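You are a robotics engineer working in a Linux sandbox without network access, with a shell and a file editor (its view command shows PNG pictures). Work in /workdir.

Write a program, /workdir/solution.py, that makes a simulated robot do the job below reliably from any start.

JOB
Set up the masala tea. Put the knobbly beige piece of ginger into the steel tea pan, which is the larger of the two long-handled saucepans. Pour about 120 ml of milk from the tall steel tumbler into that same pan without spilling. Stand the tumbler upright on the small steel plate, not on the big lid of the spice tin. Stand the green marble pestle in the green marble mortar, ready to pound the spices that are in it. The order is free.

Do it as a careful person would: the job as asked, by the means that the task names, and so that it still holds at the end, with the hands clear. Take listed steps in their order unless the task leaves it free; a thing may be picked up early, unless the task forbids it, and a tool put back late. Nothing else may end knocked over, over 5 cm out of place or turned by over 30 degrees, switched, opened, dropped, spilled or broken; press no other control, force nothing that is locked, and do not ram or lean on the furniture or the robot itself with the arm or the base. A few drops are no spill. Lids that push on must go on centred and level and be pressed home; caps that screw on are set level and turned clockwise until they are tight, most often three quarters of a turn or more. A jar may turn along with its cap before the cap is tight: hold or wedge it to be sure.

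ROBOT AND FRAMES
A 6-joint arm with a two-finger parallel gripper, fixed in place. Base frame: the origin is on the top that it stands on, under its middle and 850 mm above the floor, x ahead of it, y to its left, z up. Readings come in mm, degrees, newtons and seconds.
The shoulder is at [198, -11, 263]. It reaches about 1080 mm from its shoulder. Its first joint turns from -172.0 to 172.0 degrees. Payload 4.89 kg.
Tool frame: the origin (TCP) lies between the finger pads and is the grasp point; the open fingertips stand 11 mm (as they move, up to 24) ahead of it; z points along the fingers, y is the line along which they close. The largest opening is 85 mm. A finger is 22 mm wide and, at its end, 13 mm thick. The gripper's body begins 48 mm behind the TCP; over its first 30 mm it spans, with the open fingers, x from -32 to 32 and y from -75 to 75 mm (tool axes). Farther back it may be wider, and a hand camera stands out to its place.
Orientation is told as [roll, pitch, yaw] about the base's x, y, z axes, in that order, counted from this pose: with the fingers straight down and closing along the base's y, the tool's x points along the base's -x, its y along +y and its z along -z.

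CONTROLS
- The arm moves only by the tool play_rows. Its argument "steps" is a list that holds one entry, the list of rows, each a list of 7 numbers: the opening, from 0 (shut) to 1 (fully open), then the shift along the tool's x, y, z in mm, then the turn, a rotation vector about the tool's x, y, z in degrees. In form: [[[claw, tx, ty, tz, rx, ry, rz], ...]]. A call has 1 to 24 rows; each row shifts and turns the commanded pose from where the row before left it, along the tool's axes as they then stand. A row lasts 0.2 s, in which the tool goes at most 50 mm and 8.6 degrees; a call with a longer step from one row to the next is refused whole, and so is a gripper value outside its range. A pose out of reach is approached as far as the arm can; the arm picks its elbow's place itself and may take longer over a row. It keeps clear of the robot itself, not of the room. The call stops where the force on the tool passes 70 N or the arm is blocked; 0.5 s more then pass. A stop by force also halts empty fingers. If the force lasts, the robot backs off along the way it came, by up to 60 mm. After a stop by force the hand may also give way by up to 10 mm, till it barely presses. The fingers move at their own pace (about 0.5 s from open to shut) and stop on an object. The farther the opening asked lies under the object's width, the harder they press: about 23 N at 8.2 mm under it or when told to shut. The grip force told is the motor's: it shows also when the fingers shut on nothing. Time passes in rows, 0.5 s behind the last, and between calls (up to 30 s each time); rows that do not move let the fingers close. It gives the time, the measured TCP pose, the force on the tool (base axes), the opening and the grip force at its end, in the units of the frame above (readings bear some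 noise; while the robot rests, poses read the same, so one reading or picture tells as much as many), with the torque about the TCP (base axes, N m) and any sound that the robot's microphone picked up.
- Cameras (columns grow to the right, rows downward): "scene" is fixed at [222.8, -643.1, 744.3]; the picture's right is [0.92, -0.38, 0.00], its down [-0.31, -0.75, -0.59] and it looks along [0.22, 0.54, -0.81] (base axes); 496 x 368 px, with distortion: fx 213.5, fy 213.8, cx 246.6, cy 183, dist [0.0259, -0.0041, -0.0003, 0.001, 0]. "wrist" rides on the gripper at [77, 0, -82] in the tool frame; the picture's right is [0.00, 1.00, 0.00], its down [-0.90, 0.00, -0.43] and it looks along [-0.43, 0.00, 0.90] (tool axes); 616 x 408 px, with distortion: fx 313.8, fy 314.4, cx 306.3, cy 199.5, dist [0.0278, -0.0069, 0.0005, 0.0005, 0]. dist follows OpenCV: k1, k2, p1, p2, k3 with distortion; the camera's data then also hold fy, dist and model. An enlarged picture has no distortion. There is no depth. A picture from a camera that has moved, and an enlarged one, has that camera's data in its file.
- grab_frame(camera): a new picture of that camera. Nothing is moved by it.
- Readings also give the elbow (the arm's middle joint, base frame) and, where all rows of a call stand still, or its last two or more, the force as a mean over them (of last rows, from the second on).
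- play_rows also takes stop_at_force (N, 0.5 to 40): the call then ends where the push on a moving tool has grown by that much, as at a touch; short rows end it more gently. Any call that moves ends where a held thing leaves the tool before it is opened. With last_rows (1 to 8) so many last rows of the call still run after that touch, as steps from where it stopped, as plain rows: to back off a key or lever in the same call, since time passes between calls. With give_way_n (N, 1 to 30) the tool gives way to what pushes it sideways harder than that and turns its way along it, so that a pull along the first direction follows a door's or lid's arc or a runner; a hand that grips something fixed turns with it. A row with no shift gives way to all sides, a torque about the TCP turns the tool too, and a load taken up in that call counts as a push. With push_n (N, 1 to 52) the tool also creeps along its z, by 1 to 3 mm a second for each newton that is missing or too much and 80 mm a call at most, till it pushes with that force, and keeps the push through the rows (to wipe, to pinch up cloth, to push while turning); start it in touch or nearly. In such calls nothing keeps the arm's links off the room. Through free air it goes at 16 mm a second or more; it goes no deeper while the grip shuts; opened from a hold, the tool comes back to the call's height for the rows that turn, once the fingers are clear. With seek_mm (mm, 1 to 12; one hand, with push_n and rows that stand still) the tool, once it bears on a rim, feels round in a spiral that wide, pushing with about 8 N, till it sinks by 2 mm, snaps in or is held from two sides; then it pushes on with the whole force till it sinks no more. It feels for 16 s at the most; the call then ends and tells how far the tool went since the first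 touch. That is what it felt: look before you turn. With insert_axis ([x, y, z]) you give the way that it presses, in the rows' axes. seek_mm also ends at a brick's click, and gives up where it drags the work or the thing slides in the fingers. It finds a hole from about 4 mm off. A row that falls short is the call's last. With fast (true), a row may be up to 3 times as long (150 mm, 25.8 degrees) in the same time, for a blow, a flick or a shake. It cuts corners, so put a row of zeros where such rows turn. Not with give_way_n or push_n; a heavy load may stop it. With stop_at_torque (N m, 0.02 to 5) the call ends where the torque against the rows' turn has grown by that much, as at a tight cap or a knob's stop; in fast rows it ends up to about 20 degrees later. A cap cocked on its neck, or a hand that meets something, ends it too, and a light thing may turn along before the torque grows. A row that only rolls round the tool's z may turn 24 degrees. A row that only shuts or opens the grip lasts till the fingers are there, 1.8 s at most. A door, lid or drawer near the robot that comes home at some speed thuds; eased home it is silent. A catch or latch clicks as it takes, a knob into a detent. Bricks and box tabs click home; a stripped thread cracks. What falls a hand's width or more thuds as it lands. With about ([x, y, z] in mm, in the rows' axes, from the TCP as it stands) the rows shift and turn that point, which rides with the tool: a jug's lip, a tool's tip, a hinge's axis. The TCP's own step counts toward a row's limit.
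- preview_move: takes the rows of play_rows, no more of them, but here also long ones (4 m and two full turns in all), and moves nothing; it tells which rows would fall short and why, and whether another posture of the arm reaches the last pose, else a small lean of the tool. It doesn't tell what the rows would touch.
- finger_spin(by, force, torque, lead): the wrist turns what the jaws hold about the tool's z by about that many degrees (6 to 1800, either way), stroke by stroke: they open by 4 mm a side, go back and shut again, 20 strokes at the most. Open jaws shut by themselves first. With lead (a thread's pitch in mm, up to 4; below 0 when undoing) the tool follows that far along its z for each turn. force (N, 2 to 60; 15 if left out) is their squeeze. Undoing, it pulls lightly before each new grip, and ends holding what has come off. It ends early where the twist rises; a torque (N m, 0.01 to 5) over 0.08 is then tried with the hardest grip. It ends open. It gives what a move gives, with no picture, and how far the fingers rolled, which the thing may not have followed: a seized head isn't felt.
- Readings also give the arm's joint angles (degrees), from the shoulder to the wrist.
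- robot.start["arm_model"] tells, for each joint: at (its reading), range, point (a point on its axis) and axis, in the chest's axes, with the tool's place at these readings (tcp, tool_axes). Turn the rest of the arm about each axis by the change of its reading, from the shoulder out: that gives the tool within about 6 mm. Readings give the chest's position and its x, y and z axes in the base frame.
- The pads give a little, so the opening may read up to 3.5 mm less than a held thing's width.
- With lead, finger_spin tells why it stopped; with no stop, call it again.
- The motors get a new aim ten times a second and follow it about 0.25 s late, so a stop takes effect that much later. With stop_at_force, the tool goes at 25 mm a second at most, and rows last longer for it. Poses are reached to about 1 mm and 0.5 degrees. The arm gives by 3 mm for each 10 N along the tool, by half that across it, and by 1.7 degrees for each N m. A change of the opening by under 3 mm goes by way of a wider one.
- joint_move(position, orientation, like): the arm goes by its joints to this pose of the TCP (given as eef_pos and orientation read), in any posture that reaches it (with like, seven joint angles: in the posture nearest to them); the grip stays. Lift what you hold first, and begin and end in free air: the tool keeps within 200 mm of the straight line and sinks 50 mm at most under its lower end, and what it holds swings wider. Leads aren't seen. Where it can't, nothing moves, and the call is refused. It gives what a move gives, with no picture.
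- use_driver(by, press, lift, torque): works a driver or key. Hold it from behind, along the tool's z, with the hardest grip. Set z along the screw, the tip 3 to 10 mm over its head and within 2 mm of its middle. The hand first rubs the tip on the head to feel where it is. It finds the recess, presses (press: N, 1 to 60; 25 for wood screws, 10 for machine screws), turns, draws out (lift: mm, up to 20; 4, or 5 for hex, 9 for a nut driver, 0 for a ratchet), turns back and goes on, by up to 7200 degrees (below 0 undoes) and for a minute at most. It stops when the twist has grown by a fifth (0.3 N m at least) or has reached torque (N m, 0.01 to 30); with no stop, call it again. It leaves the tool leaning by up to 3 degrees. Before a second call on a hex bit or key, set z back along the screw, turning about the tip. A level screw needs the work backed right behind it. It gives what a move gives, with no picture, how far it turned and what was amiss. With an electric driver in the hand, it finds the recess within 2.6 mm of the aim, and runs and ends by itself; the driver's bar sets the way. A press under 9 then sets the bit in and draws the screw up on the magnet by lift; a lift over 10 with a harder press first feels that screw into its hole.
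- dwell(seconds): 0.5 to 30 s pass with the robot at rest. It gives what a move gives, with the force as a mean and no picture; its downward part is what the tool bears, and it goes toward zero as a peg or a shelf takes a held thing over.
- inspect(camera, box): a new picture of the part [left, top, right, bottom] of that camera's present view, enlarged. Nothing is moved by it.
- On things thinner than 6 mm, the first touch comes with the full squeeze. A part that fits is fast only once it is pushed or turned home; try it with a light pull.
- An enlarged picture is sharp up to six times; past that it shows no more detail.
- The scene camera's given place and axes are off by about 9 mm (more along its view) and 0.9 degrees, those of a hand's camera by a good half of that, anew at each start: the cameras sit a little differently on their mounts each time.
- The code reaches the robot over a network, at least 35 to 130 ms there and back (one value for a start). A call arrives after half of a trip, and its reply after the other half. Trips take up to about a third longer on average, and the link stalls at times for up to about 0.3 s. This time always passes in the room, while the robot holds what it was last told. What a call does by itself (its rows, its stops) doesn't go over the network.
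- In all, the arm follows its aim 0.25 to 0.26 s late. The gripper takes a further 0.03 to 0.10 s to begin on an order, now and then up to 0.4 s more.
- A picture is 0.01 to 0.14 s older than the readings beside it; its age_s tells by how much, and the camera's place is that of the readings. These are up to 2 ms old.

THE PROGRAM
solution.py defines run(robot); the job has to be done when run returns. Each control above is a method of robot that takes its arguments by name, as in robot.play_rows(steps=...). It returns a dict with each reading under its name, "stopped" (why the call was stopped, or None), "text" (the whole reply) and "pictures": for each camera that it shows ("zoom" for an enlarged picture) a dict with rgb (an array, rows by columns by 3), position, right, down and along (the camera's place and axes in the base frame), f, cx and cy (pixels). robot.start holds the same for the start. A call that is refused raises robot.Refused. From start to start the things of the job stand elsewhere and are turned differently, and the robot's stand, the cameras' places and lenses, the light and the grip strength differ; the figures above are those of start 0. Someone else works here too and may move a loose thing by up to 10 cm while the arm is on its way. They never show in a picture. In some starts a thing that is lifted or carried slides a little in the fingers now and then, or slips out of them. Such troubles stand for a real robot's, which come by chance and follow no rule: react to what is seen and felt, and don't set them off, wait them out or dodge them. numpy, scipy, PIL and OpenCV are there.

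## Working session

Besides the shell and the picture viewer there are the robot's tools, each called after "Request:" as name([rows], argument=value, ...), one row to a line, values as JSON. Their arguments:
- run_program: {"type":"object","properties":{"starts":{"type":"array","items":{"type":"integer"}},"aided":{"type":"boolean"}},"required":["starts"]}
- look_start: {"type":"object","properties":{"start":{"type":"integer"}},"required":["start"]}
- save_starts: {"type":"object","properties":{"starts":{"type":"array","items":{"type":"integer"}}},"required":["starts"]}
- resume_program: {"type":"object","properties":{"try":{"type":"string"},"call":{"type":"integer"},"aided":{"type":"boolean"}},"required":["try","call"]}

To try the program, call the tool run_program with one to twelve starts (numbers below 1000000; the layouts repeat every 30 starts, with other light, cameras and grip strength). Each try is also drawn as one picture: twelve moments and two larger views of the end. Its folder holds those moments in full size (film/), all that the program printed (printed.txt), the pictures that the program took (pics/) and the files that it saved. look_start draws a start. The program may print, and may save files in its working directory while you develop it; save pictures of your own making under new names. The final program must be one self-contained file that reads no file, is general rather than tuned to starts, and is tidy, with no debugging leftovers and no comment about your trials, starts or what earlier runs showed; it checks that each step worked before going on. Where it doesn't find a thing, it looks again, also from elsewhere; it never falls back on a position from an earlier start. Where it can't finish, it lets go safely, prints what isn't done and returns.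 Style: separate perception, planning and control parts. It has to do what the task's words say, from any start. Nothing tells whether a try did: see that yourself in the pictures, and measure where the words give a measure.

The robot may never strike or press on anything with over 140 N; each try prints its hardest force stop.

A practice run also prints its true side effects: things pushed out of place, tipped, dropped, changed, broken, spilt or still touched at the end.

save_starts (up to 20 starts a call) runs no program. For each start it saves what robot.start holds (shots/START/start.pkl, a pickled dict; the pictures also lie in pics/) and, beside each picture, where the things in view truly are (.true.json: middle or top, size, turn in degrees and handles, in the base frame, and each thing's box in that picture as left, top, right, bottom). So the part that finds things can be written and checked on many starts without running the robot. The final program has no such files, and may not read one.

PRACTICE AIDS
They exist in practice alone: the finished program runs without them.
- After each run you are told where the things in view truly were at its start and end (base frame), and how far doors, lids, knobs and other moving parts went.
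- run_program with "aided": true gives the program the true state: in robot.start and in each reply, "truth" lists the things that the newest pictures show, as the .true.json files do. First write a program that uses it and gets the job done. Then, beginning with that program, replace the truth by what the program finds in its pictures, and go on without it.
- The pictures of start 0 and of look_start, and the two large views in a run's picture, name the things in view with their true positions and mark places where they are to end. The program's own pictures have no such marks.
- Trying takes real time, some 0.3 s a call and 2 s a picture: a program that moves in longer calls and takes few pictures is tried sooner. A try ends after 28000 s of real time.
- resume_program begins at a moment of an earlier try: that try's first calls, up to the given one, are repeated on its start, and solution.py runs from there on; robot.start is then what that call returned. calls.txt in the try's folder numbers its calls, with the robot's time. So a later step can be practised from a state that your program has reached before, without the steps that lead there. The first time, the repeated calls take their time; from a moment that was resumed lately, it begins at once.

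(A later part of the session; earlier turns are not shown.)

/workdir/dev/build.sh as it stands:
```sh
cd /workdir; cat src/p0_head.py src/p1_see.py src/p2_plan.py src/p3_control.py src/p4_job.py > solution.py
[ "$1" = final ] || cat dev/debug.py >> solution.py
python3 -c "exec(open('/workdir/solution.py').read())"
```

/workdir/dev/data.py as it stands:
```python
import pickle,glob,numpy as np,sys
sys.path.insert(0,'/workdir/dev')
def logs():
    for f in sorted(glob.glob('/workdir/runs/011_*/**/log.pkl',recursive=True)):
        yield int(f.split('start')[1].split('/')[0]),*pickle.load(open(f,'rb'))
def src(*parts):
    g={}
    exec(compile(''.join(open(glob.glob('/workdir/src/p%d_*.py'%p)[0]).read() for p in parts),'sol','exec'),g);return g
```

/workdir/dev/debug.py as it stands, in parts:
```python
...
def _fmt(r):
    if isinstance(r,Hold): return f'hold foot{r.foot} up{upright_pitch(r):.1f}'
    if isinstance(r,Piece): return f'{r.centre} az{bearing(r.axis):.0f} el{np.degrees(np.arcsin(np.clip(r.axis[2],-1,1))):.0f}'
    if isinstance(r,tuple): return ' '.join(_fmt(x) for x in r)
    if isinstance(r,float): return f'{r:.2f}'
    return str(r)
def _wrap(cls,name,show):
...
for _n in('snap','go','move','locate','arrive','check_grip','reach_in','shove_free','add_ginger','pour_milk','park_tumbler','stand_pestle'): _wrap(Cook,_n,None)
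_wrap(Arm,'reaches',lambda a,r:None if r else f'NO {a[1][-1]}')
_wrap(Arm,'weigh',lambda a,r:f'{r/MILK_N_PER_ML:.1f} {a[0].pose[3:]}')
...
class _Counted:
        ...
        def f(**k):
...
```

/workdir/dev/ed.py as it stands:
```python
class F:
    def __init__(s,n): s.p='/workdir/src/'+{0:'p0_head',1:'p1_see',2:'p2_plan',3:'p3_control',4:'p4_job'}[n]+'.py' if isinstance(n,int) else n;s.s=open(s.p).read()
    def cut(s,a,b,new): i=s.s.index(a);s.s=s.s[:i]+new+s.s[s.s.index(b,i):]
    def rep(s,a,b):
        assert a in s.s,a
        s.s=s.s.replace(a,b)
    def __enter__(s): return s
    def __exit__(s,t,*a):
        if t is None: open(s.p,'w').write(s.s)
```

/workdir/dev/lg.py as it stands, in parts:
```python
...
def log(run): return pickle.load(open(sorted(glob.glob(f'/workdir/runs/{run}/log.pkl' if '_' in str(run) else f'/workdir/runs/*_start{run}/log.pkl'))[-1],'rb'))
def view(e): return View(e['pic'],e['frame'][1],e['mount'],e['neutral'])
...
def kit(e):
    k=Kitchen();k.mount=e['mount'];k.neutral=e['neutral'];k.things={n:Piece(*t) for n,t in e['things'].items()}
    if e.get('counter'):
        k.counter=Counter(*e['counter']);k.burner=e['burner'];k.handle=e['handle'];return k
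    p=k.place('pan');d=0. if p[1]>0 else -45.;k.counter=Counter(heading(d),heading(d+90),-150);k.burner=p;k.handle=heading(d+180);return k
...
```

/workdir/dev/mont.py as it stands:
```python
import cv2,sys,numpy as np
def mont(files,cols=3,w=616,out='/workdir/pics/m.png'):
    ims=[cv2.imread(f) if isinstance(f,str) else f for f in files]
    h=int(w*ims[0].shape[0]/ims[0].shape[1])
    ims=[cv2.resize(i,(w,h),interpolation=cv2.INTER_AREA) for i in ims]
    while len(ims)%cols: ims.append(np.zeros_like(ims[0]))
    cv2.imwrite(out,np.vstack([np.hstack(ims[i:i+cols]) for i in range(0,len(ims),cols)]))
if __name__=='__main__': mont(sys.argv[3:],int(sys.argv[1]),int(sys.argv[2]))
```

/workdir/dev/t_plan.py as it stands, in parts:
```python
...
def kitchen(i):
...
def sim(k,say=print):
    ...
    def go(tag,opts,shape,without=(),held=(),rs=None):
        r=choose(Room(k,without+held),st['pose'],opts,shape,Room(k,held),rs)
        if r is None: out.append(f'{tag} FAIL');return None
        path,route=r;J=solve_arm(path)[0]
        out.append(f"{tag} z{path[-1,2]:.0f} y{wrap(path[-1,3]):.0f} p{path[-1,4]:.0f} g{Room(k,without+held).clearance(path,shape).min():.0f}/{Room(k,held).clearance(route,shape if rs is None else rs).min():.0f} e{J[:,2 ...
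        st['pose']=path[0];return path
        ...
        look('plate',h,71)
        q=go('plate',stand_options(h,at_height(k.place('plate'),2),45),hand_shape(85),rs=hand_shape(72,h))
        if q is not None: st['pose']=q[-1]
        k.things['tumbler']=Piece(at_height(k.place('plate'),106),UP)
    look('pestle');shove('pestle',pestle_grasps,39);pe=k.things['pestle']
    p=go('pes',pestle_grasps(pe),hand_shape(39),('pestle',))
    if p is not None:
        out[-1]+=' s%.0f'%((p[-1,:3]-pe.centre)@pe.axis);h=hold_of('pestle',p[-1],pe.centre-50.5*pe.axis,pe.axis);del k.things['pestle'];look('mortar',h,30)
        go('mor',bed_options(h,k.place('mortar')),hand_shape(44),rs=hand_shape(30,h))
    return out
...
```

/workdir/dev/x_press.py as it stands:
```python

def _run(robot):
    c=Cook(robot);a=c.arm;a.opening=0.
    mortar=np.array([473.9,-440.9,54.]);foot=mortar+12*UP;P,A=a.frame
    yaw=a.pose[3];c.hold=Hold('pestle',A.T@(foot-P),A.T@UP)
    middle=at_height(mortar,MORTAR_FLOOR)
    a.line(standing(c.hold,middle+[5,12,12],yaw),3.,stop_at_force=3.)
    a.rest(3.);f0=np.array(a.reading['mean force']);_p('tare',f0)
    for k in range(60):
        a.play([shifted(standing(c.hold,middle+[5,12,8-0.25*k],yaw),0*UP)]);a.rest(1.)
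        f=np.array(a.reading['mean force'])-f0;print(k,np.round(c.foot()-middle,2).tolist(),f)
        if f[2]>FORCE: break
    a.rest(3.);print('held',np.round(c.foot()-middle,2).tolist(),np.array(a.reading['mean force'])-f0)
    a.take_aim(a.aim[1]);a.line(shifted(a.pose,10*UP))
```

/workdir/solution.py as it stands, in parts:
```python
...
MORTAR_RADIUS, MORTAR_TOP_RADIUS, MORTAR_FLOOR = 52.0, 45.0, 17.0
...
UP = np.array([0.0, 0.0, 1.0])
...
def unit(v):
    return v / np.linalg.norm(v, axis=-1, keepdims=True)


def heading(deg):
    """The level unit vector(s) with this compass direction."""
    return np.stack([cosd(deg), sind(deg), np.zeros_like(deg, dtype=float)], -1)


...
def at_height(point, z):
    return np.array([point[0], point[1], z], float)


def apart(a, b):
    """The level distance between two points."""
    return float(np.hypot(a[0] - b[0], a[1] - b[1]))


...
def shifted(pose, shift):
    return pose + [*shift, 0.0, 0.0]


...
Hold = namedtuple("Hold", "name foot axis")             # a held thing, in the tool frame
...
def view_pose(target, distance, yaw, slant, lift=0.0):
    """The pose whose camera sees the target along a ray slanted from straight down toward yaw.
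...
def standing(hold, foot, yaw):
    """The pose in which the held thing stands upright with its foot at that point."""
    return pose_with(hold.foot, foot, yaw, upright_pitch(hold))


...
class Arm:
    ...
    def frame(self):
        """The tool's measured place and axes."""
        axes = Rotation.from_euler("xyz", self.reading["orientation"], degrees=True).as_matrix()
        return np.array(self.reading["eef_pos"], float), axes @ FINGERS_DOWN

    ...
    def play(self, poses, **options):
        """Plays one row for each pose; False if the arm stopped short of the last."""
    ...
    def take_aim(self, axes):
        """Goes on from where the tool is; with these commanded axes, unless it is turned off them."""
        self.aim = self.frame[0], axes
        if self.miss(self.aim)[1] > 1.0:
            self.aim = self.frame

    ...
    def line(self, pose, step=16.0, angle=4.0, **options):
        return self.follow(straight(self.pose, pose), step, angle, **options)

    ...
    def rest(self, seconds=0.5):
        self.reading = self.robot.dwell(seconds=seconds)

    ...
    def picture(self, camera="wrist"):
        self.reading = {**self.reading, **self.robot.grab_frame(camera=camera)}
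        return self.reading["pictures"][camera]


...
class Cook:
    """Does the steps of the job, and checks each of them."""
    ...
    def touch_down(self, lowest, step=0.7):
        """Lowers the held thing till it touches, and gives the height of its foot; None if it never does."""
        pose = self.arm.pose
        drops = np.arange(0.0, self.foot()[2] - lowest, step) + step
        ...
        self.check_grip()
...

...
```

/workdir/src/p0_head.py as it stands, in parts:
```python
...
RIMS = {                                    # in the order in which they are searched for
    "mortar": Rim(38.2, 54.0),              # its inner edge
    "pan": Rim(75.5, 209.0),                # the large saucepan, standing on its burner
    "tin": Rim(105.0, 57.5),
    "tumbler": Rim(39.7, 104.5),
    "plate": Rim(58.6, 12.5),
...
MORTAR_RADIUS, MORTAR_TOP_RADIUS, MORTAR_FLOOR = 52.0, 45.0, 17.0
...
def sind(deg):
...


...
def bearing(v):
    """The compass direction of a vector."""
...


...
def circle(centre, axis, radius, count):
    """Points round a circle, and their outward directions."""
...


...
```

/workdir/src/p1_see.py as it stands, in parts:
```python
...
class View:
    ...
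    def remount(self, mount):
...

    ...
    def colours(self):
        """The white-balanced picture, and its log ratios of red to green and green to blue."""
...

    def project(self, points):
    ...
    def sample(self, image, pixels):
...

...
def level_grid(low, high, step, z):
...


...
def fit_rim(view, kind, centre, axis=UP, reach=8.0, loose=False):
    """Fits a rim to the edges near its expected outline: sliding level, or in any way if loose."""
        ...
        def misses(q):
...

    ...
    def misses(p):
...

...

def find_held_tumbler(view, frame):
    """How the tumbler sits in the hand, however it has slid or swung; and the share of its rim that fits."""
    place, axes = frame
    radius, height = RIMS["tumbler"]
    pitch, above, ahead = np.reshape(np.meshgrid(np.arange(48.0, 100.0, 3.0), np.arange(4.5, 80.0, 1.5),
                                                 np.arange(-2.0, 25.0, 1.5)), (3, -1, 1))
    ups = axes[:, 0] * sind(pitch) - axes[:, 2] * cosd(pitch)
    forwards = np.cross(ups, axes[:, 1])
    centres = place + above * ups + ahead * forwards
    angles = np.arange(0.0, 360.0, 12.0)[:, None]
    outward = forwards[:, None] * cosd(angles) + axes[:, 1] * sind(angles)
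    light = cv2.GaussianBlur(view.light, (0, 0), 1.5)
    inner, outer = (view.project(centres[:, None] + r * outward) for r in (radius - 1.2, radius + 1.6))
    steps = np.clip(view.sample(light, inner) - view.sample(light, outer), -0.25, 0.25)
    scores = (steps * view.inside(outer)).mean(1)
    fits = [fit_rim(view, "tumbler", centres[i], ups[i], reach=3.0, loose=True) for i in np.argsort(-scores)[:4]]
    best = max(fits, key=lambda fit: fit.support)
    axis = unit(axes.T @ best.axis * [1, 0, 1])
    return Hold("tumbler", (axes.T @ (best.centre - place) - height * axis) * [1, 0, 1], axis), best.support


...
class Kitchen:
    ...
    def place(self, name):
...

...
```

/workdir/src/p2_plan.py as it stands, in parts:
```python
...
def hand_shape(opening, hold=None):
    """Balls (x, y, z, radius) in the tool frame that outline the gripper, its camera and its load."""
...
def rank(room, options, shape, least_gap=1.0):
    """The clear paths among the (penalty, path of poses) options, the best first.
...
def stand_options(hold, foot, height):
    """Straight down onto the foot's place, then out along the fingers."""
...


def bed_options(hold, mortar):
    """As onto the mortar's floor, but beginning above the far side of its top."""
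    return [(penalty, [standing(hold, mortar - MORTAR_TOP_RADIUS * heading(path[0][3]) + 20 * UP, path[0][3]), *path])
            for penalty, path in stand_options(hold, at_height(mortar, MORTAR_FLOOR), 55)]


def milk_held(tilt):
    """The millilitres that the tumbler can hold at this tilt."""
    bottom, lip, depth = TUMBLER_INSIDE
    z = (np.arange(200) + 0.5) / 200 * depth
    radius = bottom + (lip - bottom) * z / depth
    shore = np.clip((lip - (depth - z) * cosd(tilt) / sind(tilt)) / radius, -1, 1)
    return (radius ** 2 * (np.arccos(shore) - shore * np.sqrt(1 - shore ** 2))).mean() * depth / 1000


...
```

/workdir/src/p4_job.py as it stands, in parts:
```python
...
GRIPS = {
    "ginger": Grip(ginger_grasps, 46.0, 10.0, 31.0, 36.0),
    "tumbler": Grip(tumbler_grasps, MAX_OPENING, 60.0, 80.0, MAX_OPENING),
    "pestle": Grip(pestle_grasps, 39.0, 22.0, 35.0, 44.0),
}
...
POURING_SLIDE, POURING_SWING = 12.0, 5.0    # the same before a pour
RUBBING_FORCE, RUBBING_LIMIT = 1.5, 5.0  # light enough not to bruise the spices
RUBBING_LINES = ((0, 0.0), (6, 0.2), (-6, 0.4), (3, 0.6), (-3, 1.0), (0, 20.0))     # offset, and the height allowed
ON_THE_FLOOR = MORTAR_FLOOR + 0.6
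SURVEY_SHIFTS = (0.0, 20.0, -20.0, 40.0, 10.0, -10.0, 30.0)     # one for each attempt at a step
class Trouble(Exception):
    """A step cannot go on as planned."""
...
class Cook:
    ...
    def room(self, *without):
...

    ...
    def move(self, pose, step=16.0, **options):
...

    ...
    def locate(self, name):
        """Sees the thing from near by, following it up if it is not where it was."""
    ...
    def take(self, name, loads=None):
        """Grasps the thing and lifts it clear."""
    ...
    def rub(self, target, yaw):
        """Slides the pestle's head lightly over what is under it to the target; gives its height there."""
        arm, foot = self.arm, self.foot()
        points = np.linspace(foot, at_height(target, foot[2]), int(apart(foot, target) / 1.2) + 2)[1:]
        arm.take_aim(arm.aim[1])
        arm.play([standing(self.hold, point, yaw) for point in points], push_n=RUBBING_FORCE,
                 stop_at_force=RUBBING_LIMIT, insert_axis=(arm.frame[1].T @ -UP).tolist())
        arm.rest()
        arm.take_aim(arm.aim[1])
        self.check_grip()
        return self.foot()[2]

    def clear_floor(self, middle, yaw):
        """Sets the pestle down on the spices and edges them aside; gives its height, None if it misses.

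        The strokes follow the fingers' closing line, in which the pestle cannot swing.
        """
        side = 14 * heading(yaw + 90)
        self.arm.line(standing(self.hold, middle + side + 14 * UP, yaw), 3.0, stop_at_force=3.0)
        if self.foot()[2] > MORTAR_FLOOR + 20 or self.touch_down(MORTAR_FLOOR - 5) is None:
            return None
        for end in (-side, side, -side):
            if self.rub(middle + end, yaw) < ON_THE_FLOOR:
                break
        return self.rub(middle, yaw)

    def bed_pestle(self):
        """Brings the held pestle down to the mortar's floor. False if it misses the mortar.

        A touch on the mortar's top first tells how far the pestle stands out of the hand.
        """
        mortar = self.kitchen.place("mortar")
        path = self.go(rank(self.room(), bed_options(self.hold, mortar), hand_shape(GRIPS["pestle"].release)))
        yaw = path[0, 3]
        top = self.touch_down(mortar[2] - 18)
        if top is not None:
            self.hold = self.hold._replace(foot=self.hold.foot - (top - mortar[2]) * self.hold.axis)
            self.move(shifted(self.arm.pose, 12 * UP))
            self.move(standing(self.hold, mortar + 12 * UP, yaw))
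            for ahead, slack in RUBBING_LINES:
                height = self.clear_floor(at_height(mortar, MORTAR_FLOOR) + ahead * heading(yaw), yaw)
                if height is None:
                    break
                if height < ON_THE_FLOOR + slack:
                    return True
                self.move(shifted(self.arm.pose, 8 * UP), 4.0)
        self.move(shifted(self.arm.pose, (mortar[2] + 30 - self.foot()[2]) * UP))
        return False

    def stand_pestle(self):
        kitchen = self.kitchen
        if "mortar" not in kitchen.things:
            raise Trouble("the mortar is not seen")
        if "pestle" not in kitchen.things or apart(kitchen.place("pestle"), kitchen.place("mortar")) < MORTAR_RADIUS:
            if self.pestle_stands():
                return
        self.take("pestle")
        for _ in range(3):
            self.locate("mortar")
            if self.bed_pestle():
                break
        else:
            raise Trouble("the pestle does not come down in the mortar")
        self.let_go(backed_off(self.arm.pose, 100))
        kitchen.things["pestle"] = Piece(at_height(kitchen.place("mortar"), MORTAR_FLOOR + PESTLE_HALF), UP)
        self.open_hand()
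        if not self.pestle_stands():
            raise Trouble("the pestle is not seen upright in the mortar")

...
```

Request:
resume_program(try="024_start151", call=297)

```text
start 151: the program ran to its end; ended at 1159 s after 85 calls; force stops 0; side effects: harm booked: bruised (cardamom, law chai: 0.0 to 0.2846); pestle is still touched; picture: runs/027_start151/film.png
truly, at the start (base frame, mm): ginger piece middle [615.0, -776.0, 7.0], turned -55.0 degrees; steel tea pan middle [772.0, -461.0, 176.0], turned 135.0 degrees; tall steel tumbler middle [374.0, -342.0, 53.0], turned -118.0 degrees; small steel plate middle [417.0, -154.0, 7.0], turned -178.0 degrees; marble pestle middle [364.0, -537.0, 15.0], turned 163.0 degrees; marble mortar middle [474.0, -442.0, 27.0], turned -31.0 degrees
truly, at the end (base frame, mm): steel tea pan middle [772.0, -461.0, 176.0], turned 135.0 degrees; tall steel tumbler middle [417.0, -159.0, 57.0], turned -102.0 degrees; small steel plate middle [417.0, -154.0, 7.0], turned -178.0 degrees; marble pestle middle [480.0, -430.0, 75.0], turned 123.0 degrees; marble mortar middle [474.0, -442.0, 27.0], turned -31.0 degrees; rice grain middle [548.0, -393.0, 1.0], turned 171.0 degrees; small steel cup middle [481.0, -276.0, 15.0], turned -45.0 degrees; left burner knob middle [692.0, -628.0, 56.0], turned to 0.0 degrees (shut 0.0, open 165.0); left pan support middle [830.0, -515.0, 103.0], turned -47.0 degrees; cardamom cup middle [540.0, -68.0, 23.0], turned -45.0 degrees; cloves cup middle [604.0, -85.0, 23.0], turned -45.0 degrees; black pepper cup middle [587.0, -21.0, 23.0], turned -45.0 degrees; round spice tin middle [587.0, -21.0, 29.0], turned -45.0 degrees; cumin cup middle [523.0,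 -4.0, 23.0], turned -45.0 degrees; fennel cup middle [651.0, -38.0, 23.0], turned -45.0 degrees
truly, parts that move: left burner knob turns from 0 (shut) to 165 (open) degrees: 0 at the start, 0 to 0 on the way, 0 at the end; right burner knob turns from 0 (shut) to 165 (open) degrees: 0 at the start, 0 to 0 on the way, 0 at the end
0 [4.7, 11.4, 7.6] [-0.1  0.   0.1]
1 [4.7, 11.4, 7.6] [-0.1  0.5  0. ]
2 [4.7, 11.4, 7.6] [ 0.   0.2 -0.1]
3 [4.8, 11.4, 7.1] [-0.3  0.2 -0. ]
4 [4.8, 11.7, 6.4] [-0.1  0.2  0.2]
5 [4.8, 11.7, 6.4] [-0.2  0.  -0.2]
6 [4.7, 11.6, 5.7] [-0.3  0.3 -0.1]
7 [4.8, 11.6, 5.2] [-0.5  0.2 -0.1]
8 [4.8, 11.6, 5.2] [-0.4  0.   0. ]
9 [4.9, 11.5, 5.0] [-0.1  0.1  0. ]
10 [4.96, 11.58, 5.0] [0.2 0.2 0.1]
11 [5.0, 11.4, 4.6] [-0.1 -0.   0.5]
12 [4.96, 11.38, 4.1] [-0.3  0.4  1.1]
13 [4.9, 11.3, 3.9] [-0.2  0.3  0.9]
14 [4.9, 11.3, 4.0] [-0.1  0.   1.2]
15 [4.9, 11.3, 3.9] [-0.2  0.3  1.3]
16 [4.7, 11.4, 3.5] [-0.1  0.2  2.8]
17 [4.92, 11.33, 3.62] [-0.  -0.   2.8]
18 [4.81, 11.41, 3.6] [-0.1 -0.2  2.8]
19 [4.81, 11.41, 3.6] [-0.1  0.   2.9]
20 [4.82, 11.23, 3.12] [ 0.1 -0.2  3.8]
21 [4.71, 11.41, 3.0] [-0.1 -0.1  3.9]
22 [4.76, 11.15, 2.72] [ 0.1 -0.8  4.4]
23 [4.76, 11.15, 2.72] [ 0.1 -0.4  4.7]
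24 [4.66, 11.15, 2.42] [ 0.  -0.7  5. ]
25 [4.77, 10.97, 2.54] [ 0.1 -0.7  4.9]
26 [4.66, 11.05, 2.52] [ 0.  -0.4  4.9]
27 [4.82, 11.13, 1.72] [ 0.1 -0.7  6. ]
28 [4.88, 10.99, 1.74] [-0.3 -0.5  5.6]
29 [4.66, 11.05, 1.62] [-0.3 -0.6  5.6]
30 [4.36, 10.85, 0.82] [-0.3 -0.1  5.5]
31 [4.36, 10.85, 0.92] [0.1 0.  5.9]
32 [4.48, 10.79, 0.94] [ 0.  -0.2  6. ]
33 [4.9, 11.7, -0.2] [-0.3 -0.1  6. ]
34 [4.98, 11.09, 0.34] [-0.  -0.6  7.3]
35 [4.73, 10.82, 0.26] [-0.2 -0.7  7.7]
36 [4.68, 10.55, 0.36] [-0.2 -0.6  7.7]
37 [5.28, 10.55, -0.14] [-0.3 -1.4  8.4]
38 [5.28, 10.55, 0.06] [-0.3 -1.4  7.9]
39 [5.19, 10.41, -0.34] [-0.1 -0.7 10.4]
held [4.98, 10.15, -0.44] [-0.5 -1.2 10.1]
calls 85 pics 0 cpu 0 t 1158.8
```

```bash
cd /workdir; sed -i 's/;print(k,np.round/;_p(k,np.round/' dev/x_press.py; sh dev/build.sh; (echo; echo FORCE=3.5; cat dev/x_press.py) >> solution.py
```

```text
(no output)
```

Request:
resume_program(try="024_start151", call=297)

```text
start 151: the program ran to its end; ended at 1114 s after 46 calls; force stops 0; side effects: pestle is still touched; picture: runs/028_start151/film.png
truly, at the start (base frame, mm): ginger piece middle [615.0, -776.0, 7.0], turned -55.0 degrees; steel tea pan middle [772.0, -461.0, 176.0], turned 135.0 degrees; tall steel tumbler middle [374.0, -342.0, 53.0], turned -118.0 degrees; small steel plate middle [417.0, -154.0, 7.0], turned -178.0 degrees; marble pestle middle [364.0, -537.0, 15.0], turned 163.0 degrees; marble mortar middle [474.0, -442.0, 27.0], turned -31.0 degrees
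truly, at the end (base frame, mm): steel tea pan middle [772.0, -461.0, 176.0], turned 135.0 degrees; tall steel tumbler middle [417.0, -159.0, 57.0], turned -102.0 degrees; small steel plate middle [417.0, -154.0, 7.0], turned -178.0 degrees; marble pestle middle [480.0, -430.0, 80.0], turned 68.0 degrees; marble mortar middle [474.0, -442.0, 27.0], turned -31.0 degrees; rice grain middle [548.0, -393.0, 1.0], turned 171.0 degrees; small steel cup middle [481.0, -276.0, 15.0], turned -45.0 degrees; left burner knob middle [692.0, -628.0, 56.0], turned to 0.0 degrees (shut 0.0, open 165.0); left pan support middle [830.0, -515.0, 103.0], turned -47.0 degrees; cardamom cup middle [540.0, -68.0, 23.0], turned -45.0 degrees; cloves cup middle [604.0, -85.0, 23.0], turned -45.0 degrees; black pepper cup middle [587.0, -21.0, 23.0], turned -45.0 degrees; round spice tin middle [587.0, -21.0, 29.0], turned -45.0 degrees; cumin cup middle [523.0, -4.0, 23.0], turned -45.0 degrees; fennel cup middle [651.0, -38.0, 23.0], turned -45.0 degrees
truly, parts that move: left burner knob turns from 0 (shut) to 165 (open) degrees: 0 at the start, 0 to 0 on the way, 0 at the end
held [5.02, 11.33, 2.82] [-0.  -0.4  4.1]
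calls 46 pics 0 cpu 0 t 1114.2
```

```bash
cd /workdir; for r in 022 023; do echo $r; grep -E "^(STEP|PUSH|OPT|CH|END)" runs/${r}_start141/solution.py; cat runs/${r}_start141/dbg.txt | head -60; done; for s in 150 151 152 154 155 157; do echo $s; grep -E "touch_down|rub" runs/024_start$s/dbg.txt | tail -32 | awk '{printf "%s %s | ", $2,$3}'; echo; done
```

```text
022
STEP,CH,PUSH,END,OPT=2.0,24,2.0,14,dict()
    [  0.3 -12.8   4.9] [-1.3  2.4  1.7] None
[2] miss [26.3  0.5] [ 357.1 -438.3  105.     0.4  -48.7]
rub [  0.6 -13.1   5. ] [-0.4  2.2  2. ]
    [ 1.5 11.5  3.6] [ 0.4 -3.2  3.6] None
[4] miss [25.4  0.6] [ 357.7 -412.9  103.6    0.5  -48.6]
rub [ 1.3 11.9  3.6] [ 1.1 -2.7  3.6]
    [ -0.4 -11.5   1.4] [0.2 2.8 3.3] None
[6] miss [24.8  0.9] [ 356.1 -437.6  101.4    0.4  -48.8]
rub [ -0.6 -11.6   1.4] [0.2 2.9 2.9]
    [ 0.1 -1.3  0.8] [-0.3 -1.   2.2] None
[8] miss [10.8  0.7] [ 356.8 -426.8  100.8    0.4  -48.8]
rub [ 0.1 -1.2  0.8] [ 0.1 -1.4  2.7]
[12] touch_down 22.23 [ 353.  -408.3]
    [  4.7 -12.7   5. ] [-1.9  3.6  0.8] None
[14] miss [28.3  1.7] [ 362.1 -438.4  104.9   -0.2  -49.3]
rub [  4.7 -12.7   5. ] [-1.3  3.4  1.6]
    [ 8.2 12.9  3.8] [ 0.4  0.  -0.1] None
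[16] miss [26.8  1. ] [ 364.3 -411.7  103.7   -0.1  -48.5]
rub [ 8.1 13.   3.7] [0.1 0.  0.4]
    [  5.5 -12.9   4.5] [-0.6  3.1  2.8] None
[18] miss [26.7  0.9] [ 362.7 -438.3  104.1    0.3  -49. ]
rub [  5.7 -12.7   4.2] [-0.6  2.8  2.7]
    [ 5.2 -1.4  4.2] [ 0.6 -0.3  0.1] None
[20] miss [12.  1.] [ 362.5 -426.3  104.     0.4  -49.3]
rub [ 5.1 -1.3  4.1] [ 0.1  0.2 -0.6]
[24] touch_down 22.20 [ 335.5 -411.4]
    [ -7.3 -11.2   3.6] [0.4 2.8 0.9] None
[26] miss [25.6  0.8] [ 350.9 -437.7  103.6    0.3  -49.7]
rub [ -7.1 -11.5   3.8] [0.2 2.2 0.8]
    [-4.8 13.9  3.3] [ 0.3 -1.7  0.5] None
[28] miss [26.   1.2] [ 351.7 -411.7  103.3    0.3  -48.7]
rub [-4.8 14.   3.3] [-0.4 -1.4  1.1]
    [ -8.  -11.7   2.9] [-0.2  5.4  6. ] None
[30] miss [26.5  0.9] [ 349.4 -438.1  102.8   -0.3  -49.2]
rub [ -7.8 -11.8   2.9] [0.4 5.2 5.7]
    [-6.2 -1.2  1.8] [-0.3  0.6  0.7] None
[32] miss [11.5  0.9] [ 350.8 -426.7  101.7   -0.4  -49.1]
rub [-6.3 -1.4  1.8] [-0.1  0.4  0.2]
023
STEP,CH,PUSH,END,OPT=1.2,24,1.5,14,dict(stop_at_force=4.0)
    [-0.3 -8.4  4.6] [-1.   0.8  1.5] stopped in row 20: the force on the tool changed by as much as was asked; the commanded pose now lies on the row's line, as far along as the tool got
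rub [-0.3 -8.2  4.7] [-0.2  0.2  0.8]
    [0.2 9.2 4. ] [-0.1 -0.7  0.1] stopped in row 16: the force on the tool changed by as much as was asked; the commanded pose now lies on the row's line, as far along as the tool got
rub [0.3 8.9 4. ] [-0.3 -0.7  0.1]
    [ 0.3 -6.4  2.5] [0.4 1.  1.5] stopped in row 17: the force on the tool changed by as much as was asked; the commanded pose now lies on the row's line, as far along as the tool got
rub [ 0.3 -6.1  2.7] [-0.4  1.   0.6]
    [ 0.3 -0.2  0.8] [-0.7  0.  -1. ] None
[8] miss [6.4 0.4] [ 357.1 -425.6  100.7   -0.   -48.9]
rub [ 0.3 -0.1  0.7] [-0.1  0.1 -1.1]
[12] touch_down 22.17 [ 350.5 -409.6]
    [ 4.8 -9.2  3.9] [-1.3  0.1 -1.2] stopped in row 24: the force on the tool changed by as much as was asked; the commanded pose now lies on the row's line, as far along as the tool got
rub [ 4.5 -9.3  3.7] [-0.3 -0.  -0.8]
    [ 5.6 14.2  3.6] [-0.6 -0.8  0.9] None
[16] miss [25.3  1.2] [ 362.3 -410.6  103.5    0.   -48.9]
rub [ 5.5 14.3  3.5] [-0.5 -1.4  0.9]
    [ 6.3 -3.7  0.8] [0.1 0.7 0.7] stopped in row 17: the force on the tool changed by as much as was asked; the commanded pose now lies on the row's line, as far along as the tool got
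rub [ 6.4 -3.6  0.8] [-0.1  0.1  0.3]
    [6.1 0.7 0.6] [-0.4 -1.6  0.3] None
[20] miss [4.3 0.8] [ 362.9 -424.6  100.6    0.   -48.9]
rub [6.1 1.4 0.7] [-0.2 -0.8  0.2]
[24] touch_down 22.15 [ 338.9 -411.6]
    [-6.5 -9.1  4.3] [-0.3 -0.2  0.4] stopped in row 22: the force on the tool changed by as much as was asked; the commanded pose now lies on the row's line, as far along as the tool got
rub [-6.5 -8.8  4.3] [ 0.2 -0.2  0.5]
    [-6.6 12.9  2.6] [ 0.4 -1.7  2.3] None
[28] miss [23.8  1.4] [ 350.6 -412.   102.5    0.   -49.1]
rub [-6.5 12.9  2.6] [ 0.4 -1.7  2.2]
    [-6.3 -6.1  3.1] [0.  0.1 2. ] stopped in row 19: the force on the tool changed by as much as was asked; the commanded pose now lies on the row's line, as far along as the tool got
rub [-6.2 -5.8  3.1] [0.2 0.4 1.7]
    [-6.1  0.9  2.9] [-0.1 -0.1 -0.1] None
[32] miss [6.7 0.7] [ 350.6 -425.1  102.9   -0.   -48.9]
rub [-6.2  0.8  2.9] [ 0.2 -0.  -0.3]
150
touch_down 3.44 | touch_down 57.14 | touch_down 22.90 | rub 21.48 | rub 22.80 | rub 21.58 | rub 17.80 | touch_down 24.30 | rub 19.90 | rub 21.30 | rub 18.92 | rub 18.12 | touch_down 24.32 | rub 22.42 | rub 23.72 | rub 22.42 | rub 21.22 | touch_down 25.62 | rub 19.82 | rub 20.02 | rub 20.25 | rub 20.05 | touch_down 25.80 | rub 24.60 | rub 20.80 | rub 21.00 | rub 20.22 | touch_down 26.00 | rub 20.74 | rub 20.64 | rub 20.67 | rub 20.47 | 
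151
touch_down 0.35 | touch_down 4.20 | touch_down 55.03 | touch_down 21.18 | rub 21.60 | rub 21.30 | rub 17.81 | rub 17.12 | 
152
touch_down 5.40 | touch_down 54.85 | touch_down 21.30 | rub 21.60 | rub 20.10 | rub 17.18 | rub 17.20 | 
154
touch_down 3.78 | touch_down 55.59 | touch_down 21.20 | rub 22.20 | rub 21.20 | rub 21.90 | rub 20.90 | touch_down 21.00 | rub 23.58 | rub 19.16 | rub 17.38 | rub 17.16 | 
155
touch_down 4.37 | touch_down 55.93 | touch_down 21.52 | rub 22.00 | rub 22.37 | rub 21.77 | rub 19.37 | touch_down 21.87 | rub 20.77 | rub 19.89 | rub 17.49 | rub 17.19 | 
157
touch_down 25.30 | touch_down 0.50 | touch_down 4.27 | touch_down 55.50 | touch_down 21.08 | rub 21.92 | rub 20.82 | rub 21.62 | rub 20.64 | touch_down 20.72 | rub 23.48 | rub 17.94 | rub 18.28 | rub 17.14 | 
```

```bash
cd /workdir; cat > dev/x_rub3.py <<'EOF'

def _run(robot):
    c=Cook(robot);a=c.arm;a.opening=0.
    mortar=np.array([473.9,-440.9,54.]);foot=mortar+12*UP;P,A=a.frame
    c.hold=Hold('pestle',A.T@(foot-P),A.T@UP);yaw=YAW
    away=unit(np.array([3,-11.5,0]));middle=at_height(mortar,MORTAR_FLOOR)
    a.line(standing(c.hold,foot,yaw),8.)
    def rub(target):
        foot=c.foot()
        points=np.linspace(foot,at_height(target,foot[2]),int(apart(foot,target)/STEP)+2)[1:]
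        a.take_aim(a.aim[1])
        a.play([standing(c.hold,p,yaw) for p in points],push_n=PUSH,insert_axis=(a.frame[1].T@-UP).tolist(),stop_at_force=LIM)
        s=_S.get('last_stop');a.take_aim(a.aim[1]);a.rest();a.take_aim(a.aim[1])
        d=c.foot()-middle;print(f'  rub along{d@heading(yaw+90):.1f} off{d@away:.1f} h{d[2]:.1f}',np.array(a.reading['mean force']),'STOP' if s else '')
        return d[2]
    for off in OFFS:
        m=middle+off*away;side=END*heading(yaw+90)
        a.line(standing(c.hold,m+side+12*UP,yaw),3.,stop_at_force=3.)
        print('touch',c.touch_down(MORTAR_FLOOR-5)-17)
        for end in (-side,side,-side):
            if rub(m+end)<.6: break
        h=rub(m)
        a.take_aim(a.aim[1]);a.line(shifted(a.pose,8*UP),4.)
        if h<.6: break
    a.line(shifted(a.pose,60*UP));a.line(view_pose(middle,230,yaw,0.,-5.));a.rest();a.picture()
EOF
sh dev/build.sh; (echo; echo "YAW,STEP,PUSH,LIM,END,OFFS=105,1.1,1.5,3.5,11,(7,4,9)"; cat dev/x_rub3.py) >> solution.py; sed -i 's/a.line(shifted(a.pose,60\*UP));a.line(view_pose.*$/a.line(shifted(a.pose,30*UP))/' solution.py dev/x_rub3.py
```

```text
(no output)
```

Request:
resume_program(try="024_start151", call=297)

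```text
start 151: the program ran to its end; ended at 1107 s after 23 calls; force stops 0; side effects: pestle is still touched; picture: runs/029_start151/film.png
truly, at the start (base frame, mm): ginger piece middle [615.0, -776.0, 7.0], turned -55.0 degrees; steel tea pan middle [772.0, -461.0, 176.0], turned 135.0 degrees; tall steel tumbler middle [374.0, -342.0, 53.0], turned -118.0 degrees; small steel plate middle [417.0, -154.0, 7.0], turned -178.0 degrees; marble pestle middle [364.0, -537.0, 15.0], turned 163.0 degrees; marble mortar middle [474.0, -442.0, 27.0], turned -31.0 degrees
truly, at the end (base frame, mm): steel tea pan middle [772.0, -461.0, 176.0], turned 135.0 degrees; tall steel tumbler middle [417.0, -159.0, 57.0], turned -102.0 degrees; small steel plate middle [417.0, -154.0, 7.0], turned -178.0 degrees; marble pestle middle [475.0, -446.0, 104.0], turned -36.0 degrees; marble mortar middle [474.0, -442.0, 27.0], turned -31.0 degrees; clove middle [500.0, -437.0, 22.0], turned 124.0 degrees; clove middle [493.0, -458.0, 21.0], turned 49.0 degrees; small steel cup middle [481.0, -276.0, 15.0], turned -45.0 degrees; left burner knob middle [692.0, -628.0, 56.0], turned to 0.0 degrees (shut 0.0, open 165.0); left pan support middle [830.0, -515.0, 103.0], turned -47.0 degrees; cloves cup middle [604.0, -85.0, 23.0], turned -45.0 degrees; black pepper cup middle [587.0, -21.0, 23.0], turned -45.0 degrees; round spice tin middle [587.0, -21.0, 29.0], turned -45.0 degrees; cumin cup middle [523.0, -4.0, 23.0], turned -45.0 degrees; fennel cup middle [651.0, -38.0, 23.0], turned -45.0 degrees
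truly, parts that move: left burner knob turns from 0 (shut) to 165 (open) degrees: 0 at the start, 0 to 0 on the way, 0 at the end
touch 2.7995025465888403
  rub along-10.8 off7.2 h3.2 [-1.3 -0.2  1.3] 
  rub along10.1 off7.3 h2.3 [ 0.3 -0.1 -1.6] 
  rub along-10.9 off7.5 h3.0 [-0.5  0.2  0.5] 
  rub along-1.0 off7.6 h2.3 [-0.3 -0.2 -1.2] 
touch -0.10049745341115113
  rub along-6.4 off4.3 h-0.8 [0.8 0.3 0.5] STOP
  rub along-0.2 off4.5 h-0.8 [0.  0.4 0.1] 
calls 23 pics 0 cpu 0 t 1106.8
```

```bash
cd /workdir; export OMP_NUM_THREADS=1; cat > dev/t_sp.py <<'EOF'
import sys,re;sys.path.insert(0,'/workdir/dev')
from lg import *
def pods(view, mortar):
    grid = level_grid(mortar[:2] - 24, mortar[:2] + 24, 0.5, MORTAR_FLOOR + 3)
    red, green, blue = (view.sample(channel, view.project(grid)) for channel in np.moveaxis(view.colours()[0], -1, 0))
    lime = (green - blue - 2 * np.maximum(red - green, 0))/np.median(green) * (np.linalg.norm(grid - mortar, axis=-1) < np.hypot(22,34))
    return grid,lime
ims=[]
for run in ('024_start151','024_start152','024_start154','024_start155','024_start157','024_start150','018_start141'):
    L=log(run);P=[int(m.group(1)) for m in re.finditer(r'confirm mortar True.*pic(\d+)',open(f'/workdir/runs/{run}/dbg.txt').read())]
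    for i in ([i for i in P if L[i]['hold']][0],2):
        e=L[i];v=view(e);k=kit(L[P[0]]);v.remount(k.mount);v.neutral=k.neutral;m=fit_rim(v,'mortar',k.place('mortar')).centre
        g,l=pods(v,m);thr=np.percentile(l,95);c=g[l>thr].mean(0)-m
        print(run,i,f'med {np.median(l[l!=0]):.2f} thr {thr:.2f} max {l.max():.2f}',c[:2],f'{bearing(c):.0f}')
        im=cv2.cvtColor(cv2.resize((np.clip(l/.6,0,1)*255).astype(np.uint8),None,fx=3,fy=3),cv2.COLOR_GRAY2BGR);cv2.circle(im,tuple(int(x) for x in (c[:2]+24)*6),4,(0,0,255),-1);ims.append(im)
mont(ims,6,250)
EOF
python3 dev/t_sp.py
```

```text
024_start151 45 med 0.10 thr 0.29 max 0.51 [-2.3 11.3] 101
024_start151 2 med 0.04 thr 0.37 max 0.63 [-2.8 11. ] 104
024_start152 32 med 0.09 thr 0.29 max 0.49 [  1.5 -11.6] -83
024_start152 2 med 0.10 thr 0.25 max 0.37 [  2.5 -12.7] -79
024_start154 31 med 0.09 thr 0.27 max 0.51 [7.2 8.7] 50
024_start154 2 med 0.05 thr 0.06 max 0.06 [ 8.1 -5.3] -33
024_start155 33 med 0.07 thr 0.26 max 0.50 [-11.7   1.6] 172
024_start155 2 med 0.08 thr 0.21 max 0.31 [-11.2   0.7] 177
024_start157 60 med 0.06 thr 0.07 max 0.17 [-5.4 12.7] 113
024_start157 2 med -0.00 thr 0.04 max 0.19 [13.2  6.5] 26
024_start150 189 med 0.10 thr 0.26 max 0.47 [ 0.9 11.3] 85
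024_start150 2 med 0.06 thr 0.15 max 0.27 [-6.6 14. ] 115
018_start141 32 med 0.09 thr 0.15 max 0.30 [10.9 -3.7] -19
018_start141 2 med 0.09 thr 0.26 max 0.41 [ 7.6 -7.2] -43
```

View /workdir/pics/m.png

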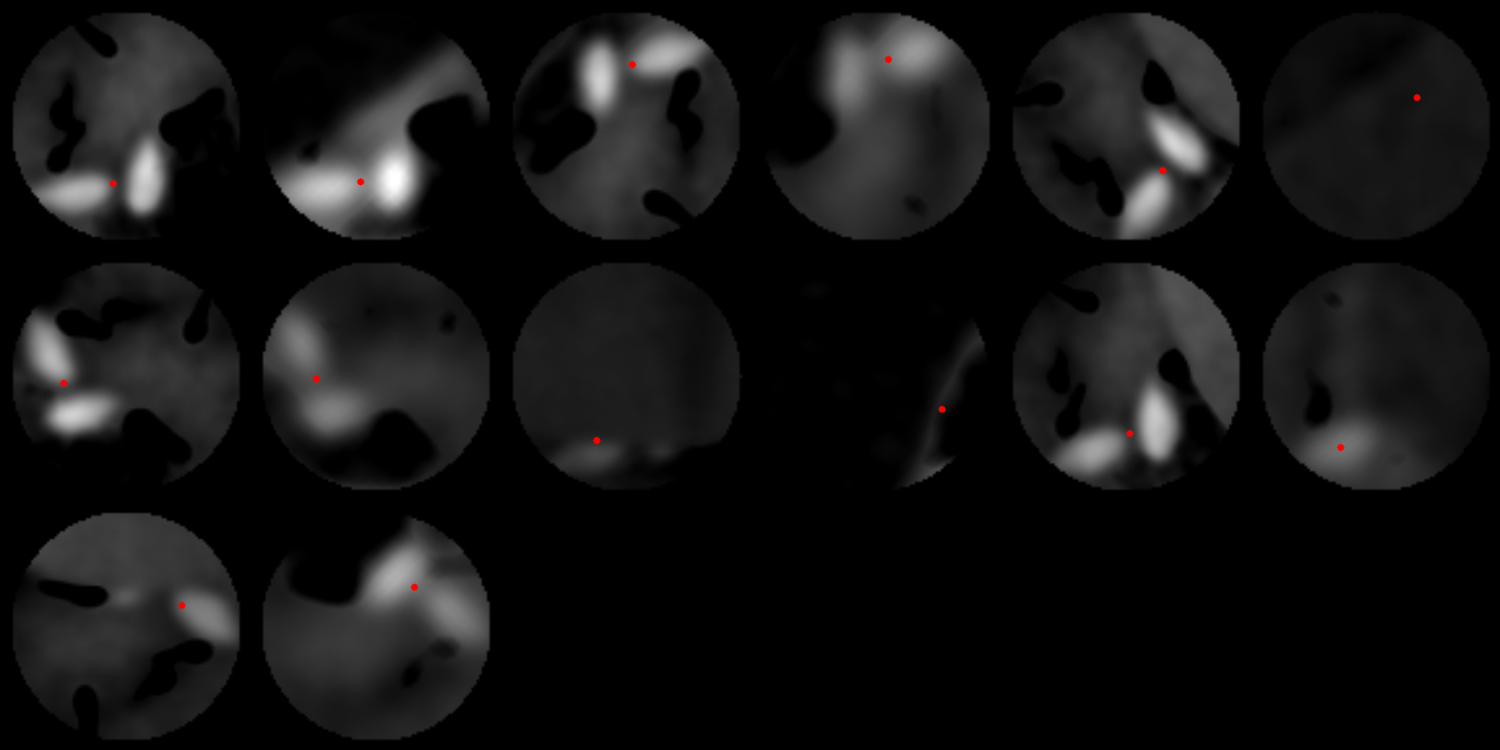

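```bash
cd /workdir/dev; cat > e41.py <<'EOF'
from ed import F
with F(1) as f:
    f.rep('''def find_held_tumbler(view, frame):''','''def find_pods(view, mortar):
    """The compass direction of the cardamom pods in the mortar: the most yellow-green part of its floor."""
    floor = at_height(mortar, MORTAR_FLOOR + 3)
    grid = level_grid(floor[:2] - 22, floor[:2] + 22, 0.5, floor[2])
    red, green, blue = np.moveaxis(view.sample(view.colours()[0], view.project(grid)), -1, 0)
    lime = (green - blue - 2 * np.maximum(red - green, 0)) * (np.linalg.norm(grid - floor, axis=-1) < 22)
    return bearing(grid[lime >= np.percentile(lime, 95)].mean(0) - floor)


def find_held_tumbler(view, frame):''')
with F(2) as f:
    f.cut('def bed_options','def milk_held','''def bed_options(hold, mortar, pods):
    """As onto the mortar's floor, but beginning above the far side of its top.

    Best with the fingers' closing line across the direction of the pods, so that strokes along it pass them by.
    """
    options = []
    for _, path in stand_options(hold, at_height(mortar, MORTAR_FLOOR), 55):
        yaw = path[0][3]
        over_top = standing(hold, mortar - MORTAR_TOP_RADIUS * heading(yaw) + 20 * UP, yaw)
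        options.append((25 * abs(sind(yaw - pods)), [over_top, *path]))
    return options


''')
with F(4) as f:
    f.cut('RUBBING_FORCE, RUBBING_LIMIT','ON_THE_FLOOR','''RUBBING_FORCE, RUBBING_LIMIT = 1.5, 3.5     # light enough not to bruise the spices
RUBBING_LINES = ((6, 0.0), (3, 0.1), (7, 0.2), (0, 0.3), (5, 0.5), (2, 1.0), (4, 20.0))     # offset, height allowed
''')
    f.rep("int(apart(foot, target) / 1.2) + 2","int(apart(foot, target) / 1.1) + 2")
    f.rep('''        side = 14 * heading(yaw + 90)
        self.arm.line(standing(self.hold, middle + side + 14 * UP, yaw), 3.0, stop_at_force=3.0)''','''        side = 11 * heading(yaw + 90)
        self.arm.line(standing(self.hold, middle + side + 12 * UP, yaw), 3.0, stop_at_force=3.0)''')
    f.cut('    def bed_pestle(self):','    def stand_pestle','''    def bed_pestle(self, pods, offset):
        """Brings the held pestle down in the mortar, away from the pods; gives its height, None if it misses.

        A touch on the mortar's top first tells how far the pestle stands out of the hand.
        """
        mortar = self.kitchen.place("mortar")
        yaw = self.go(rank(self.room(), bed_options(self.hold, mortar, pods), hand_shape(GRIPS["pestle"].release)))[0, 3]
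        top = self.touch_down(mortar[2] - 18)
        if top is None:
            return None
        self.hold = self.hold._replace(foot=self.hold.foot - (top - mortar[2]) * self.hold.axis)
        self.move(shifted(self.arm.pose, 12 * UP))
        self.move(standing(self.hold, mortar + 12 * UP, yaw))
        return self.clear_floor(at_height(mortar, MORTAR_FLOOR) - offset * heading(pods), yaw)

''')
    f.cut('''        self.take("pestle")
''','''        else:
            raise Trouble("the pestle does not come''','''        pods = find_pods(self.locate("mortar"), kitchen.place("mortar"))
        self.take("pestle")
        for offset, slack in RUBBING_LINES:
            self.locate("mortar")
            height = self.bed_pestle(pods, offset)
            if height is not None and height < ON_THE_FLOOR + slack:
                break
            self.move(shifted(self.arm.pose, (RIMS["mortar"].height + 30 - self.foot()[2]) * UP), 8.0)
''')
with F('/workdir/dev/t_plan.py') as f: f.rep("bed_options(h,k.place('mortar'))","bed_options(h,k.place('mortar'),37.*len(out)+k.place('mortar')[0])")
with F('/workdir/dev/debug.py') as f:
    f.rep("_wrap(Arm,'reaches'","_wrap(globals(),'find_pods',lambda a,r:f'{r:.0f}')\n_wrap(Cook,'clear_floor',lambda a,r:f'yaw {a[2]:.0f} {_fmt(r)}')\n_wrap(Arm,'reaches'")
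EOF
python3 e41.py; cd ..; sh dev/build.sh
```

```text
(no output)
```

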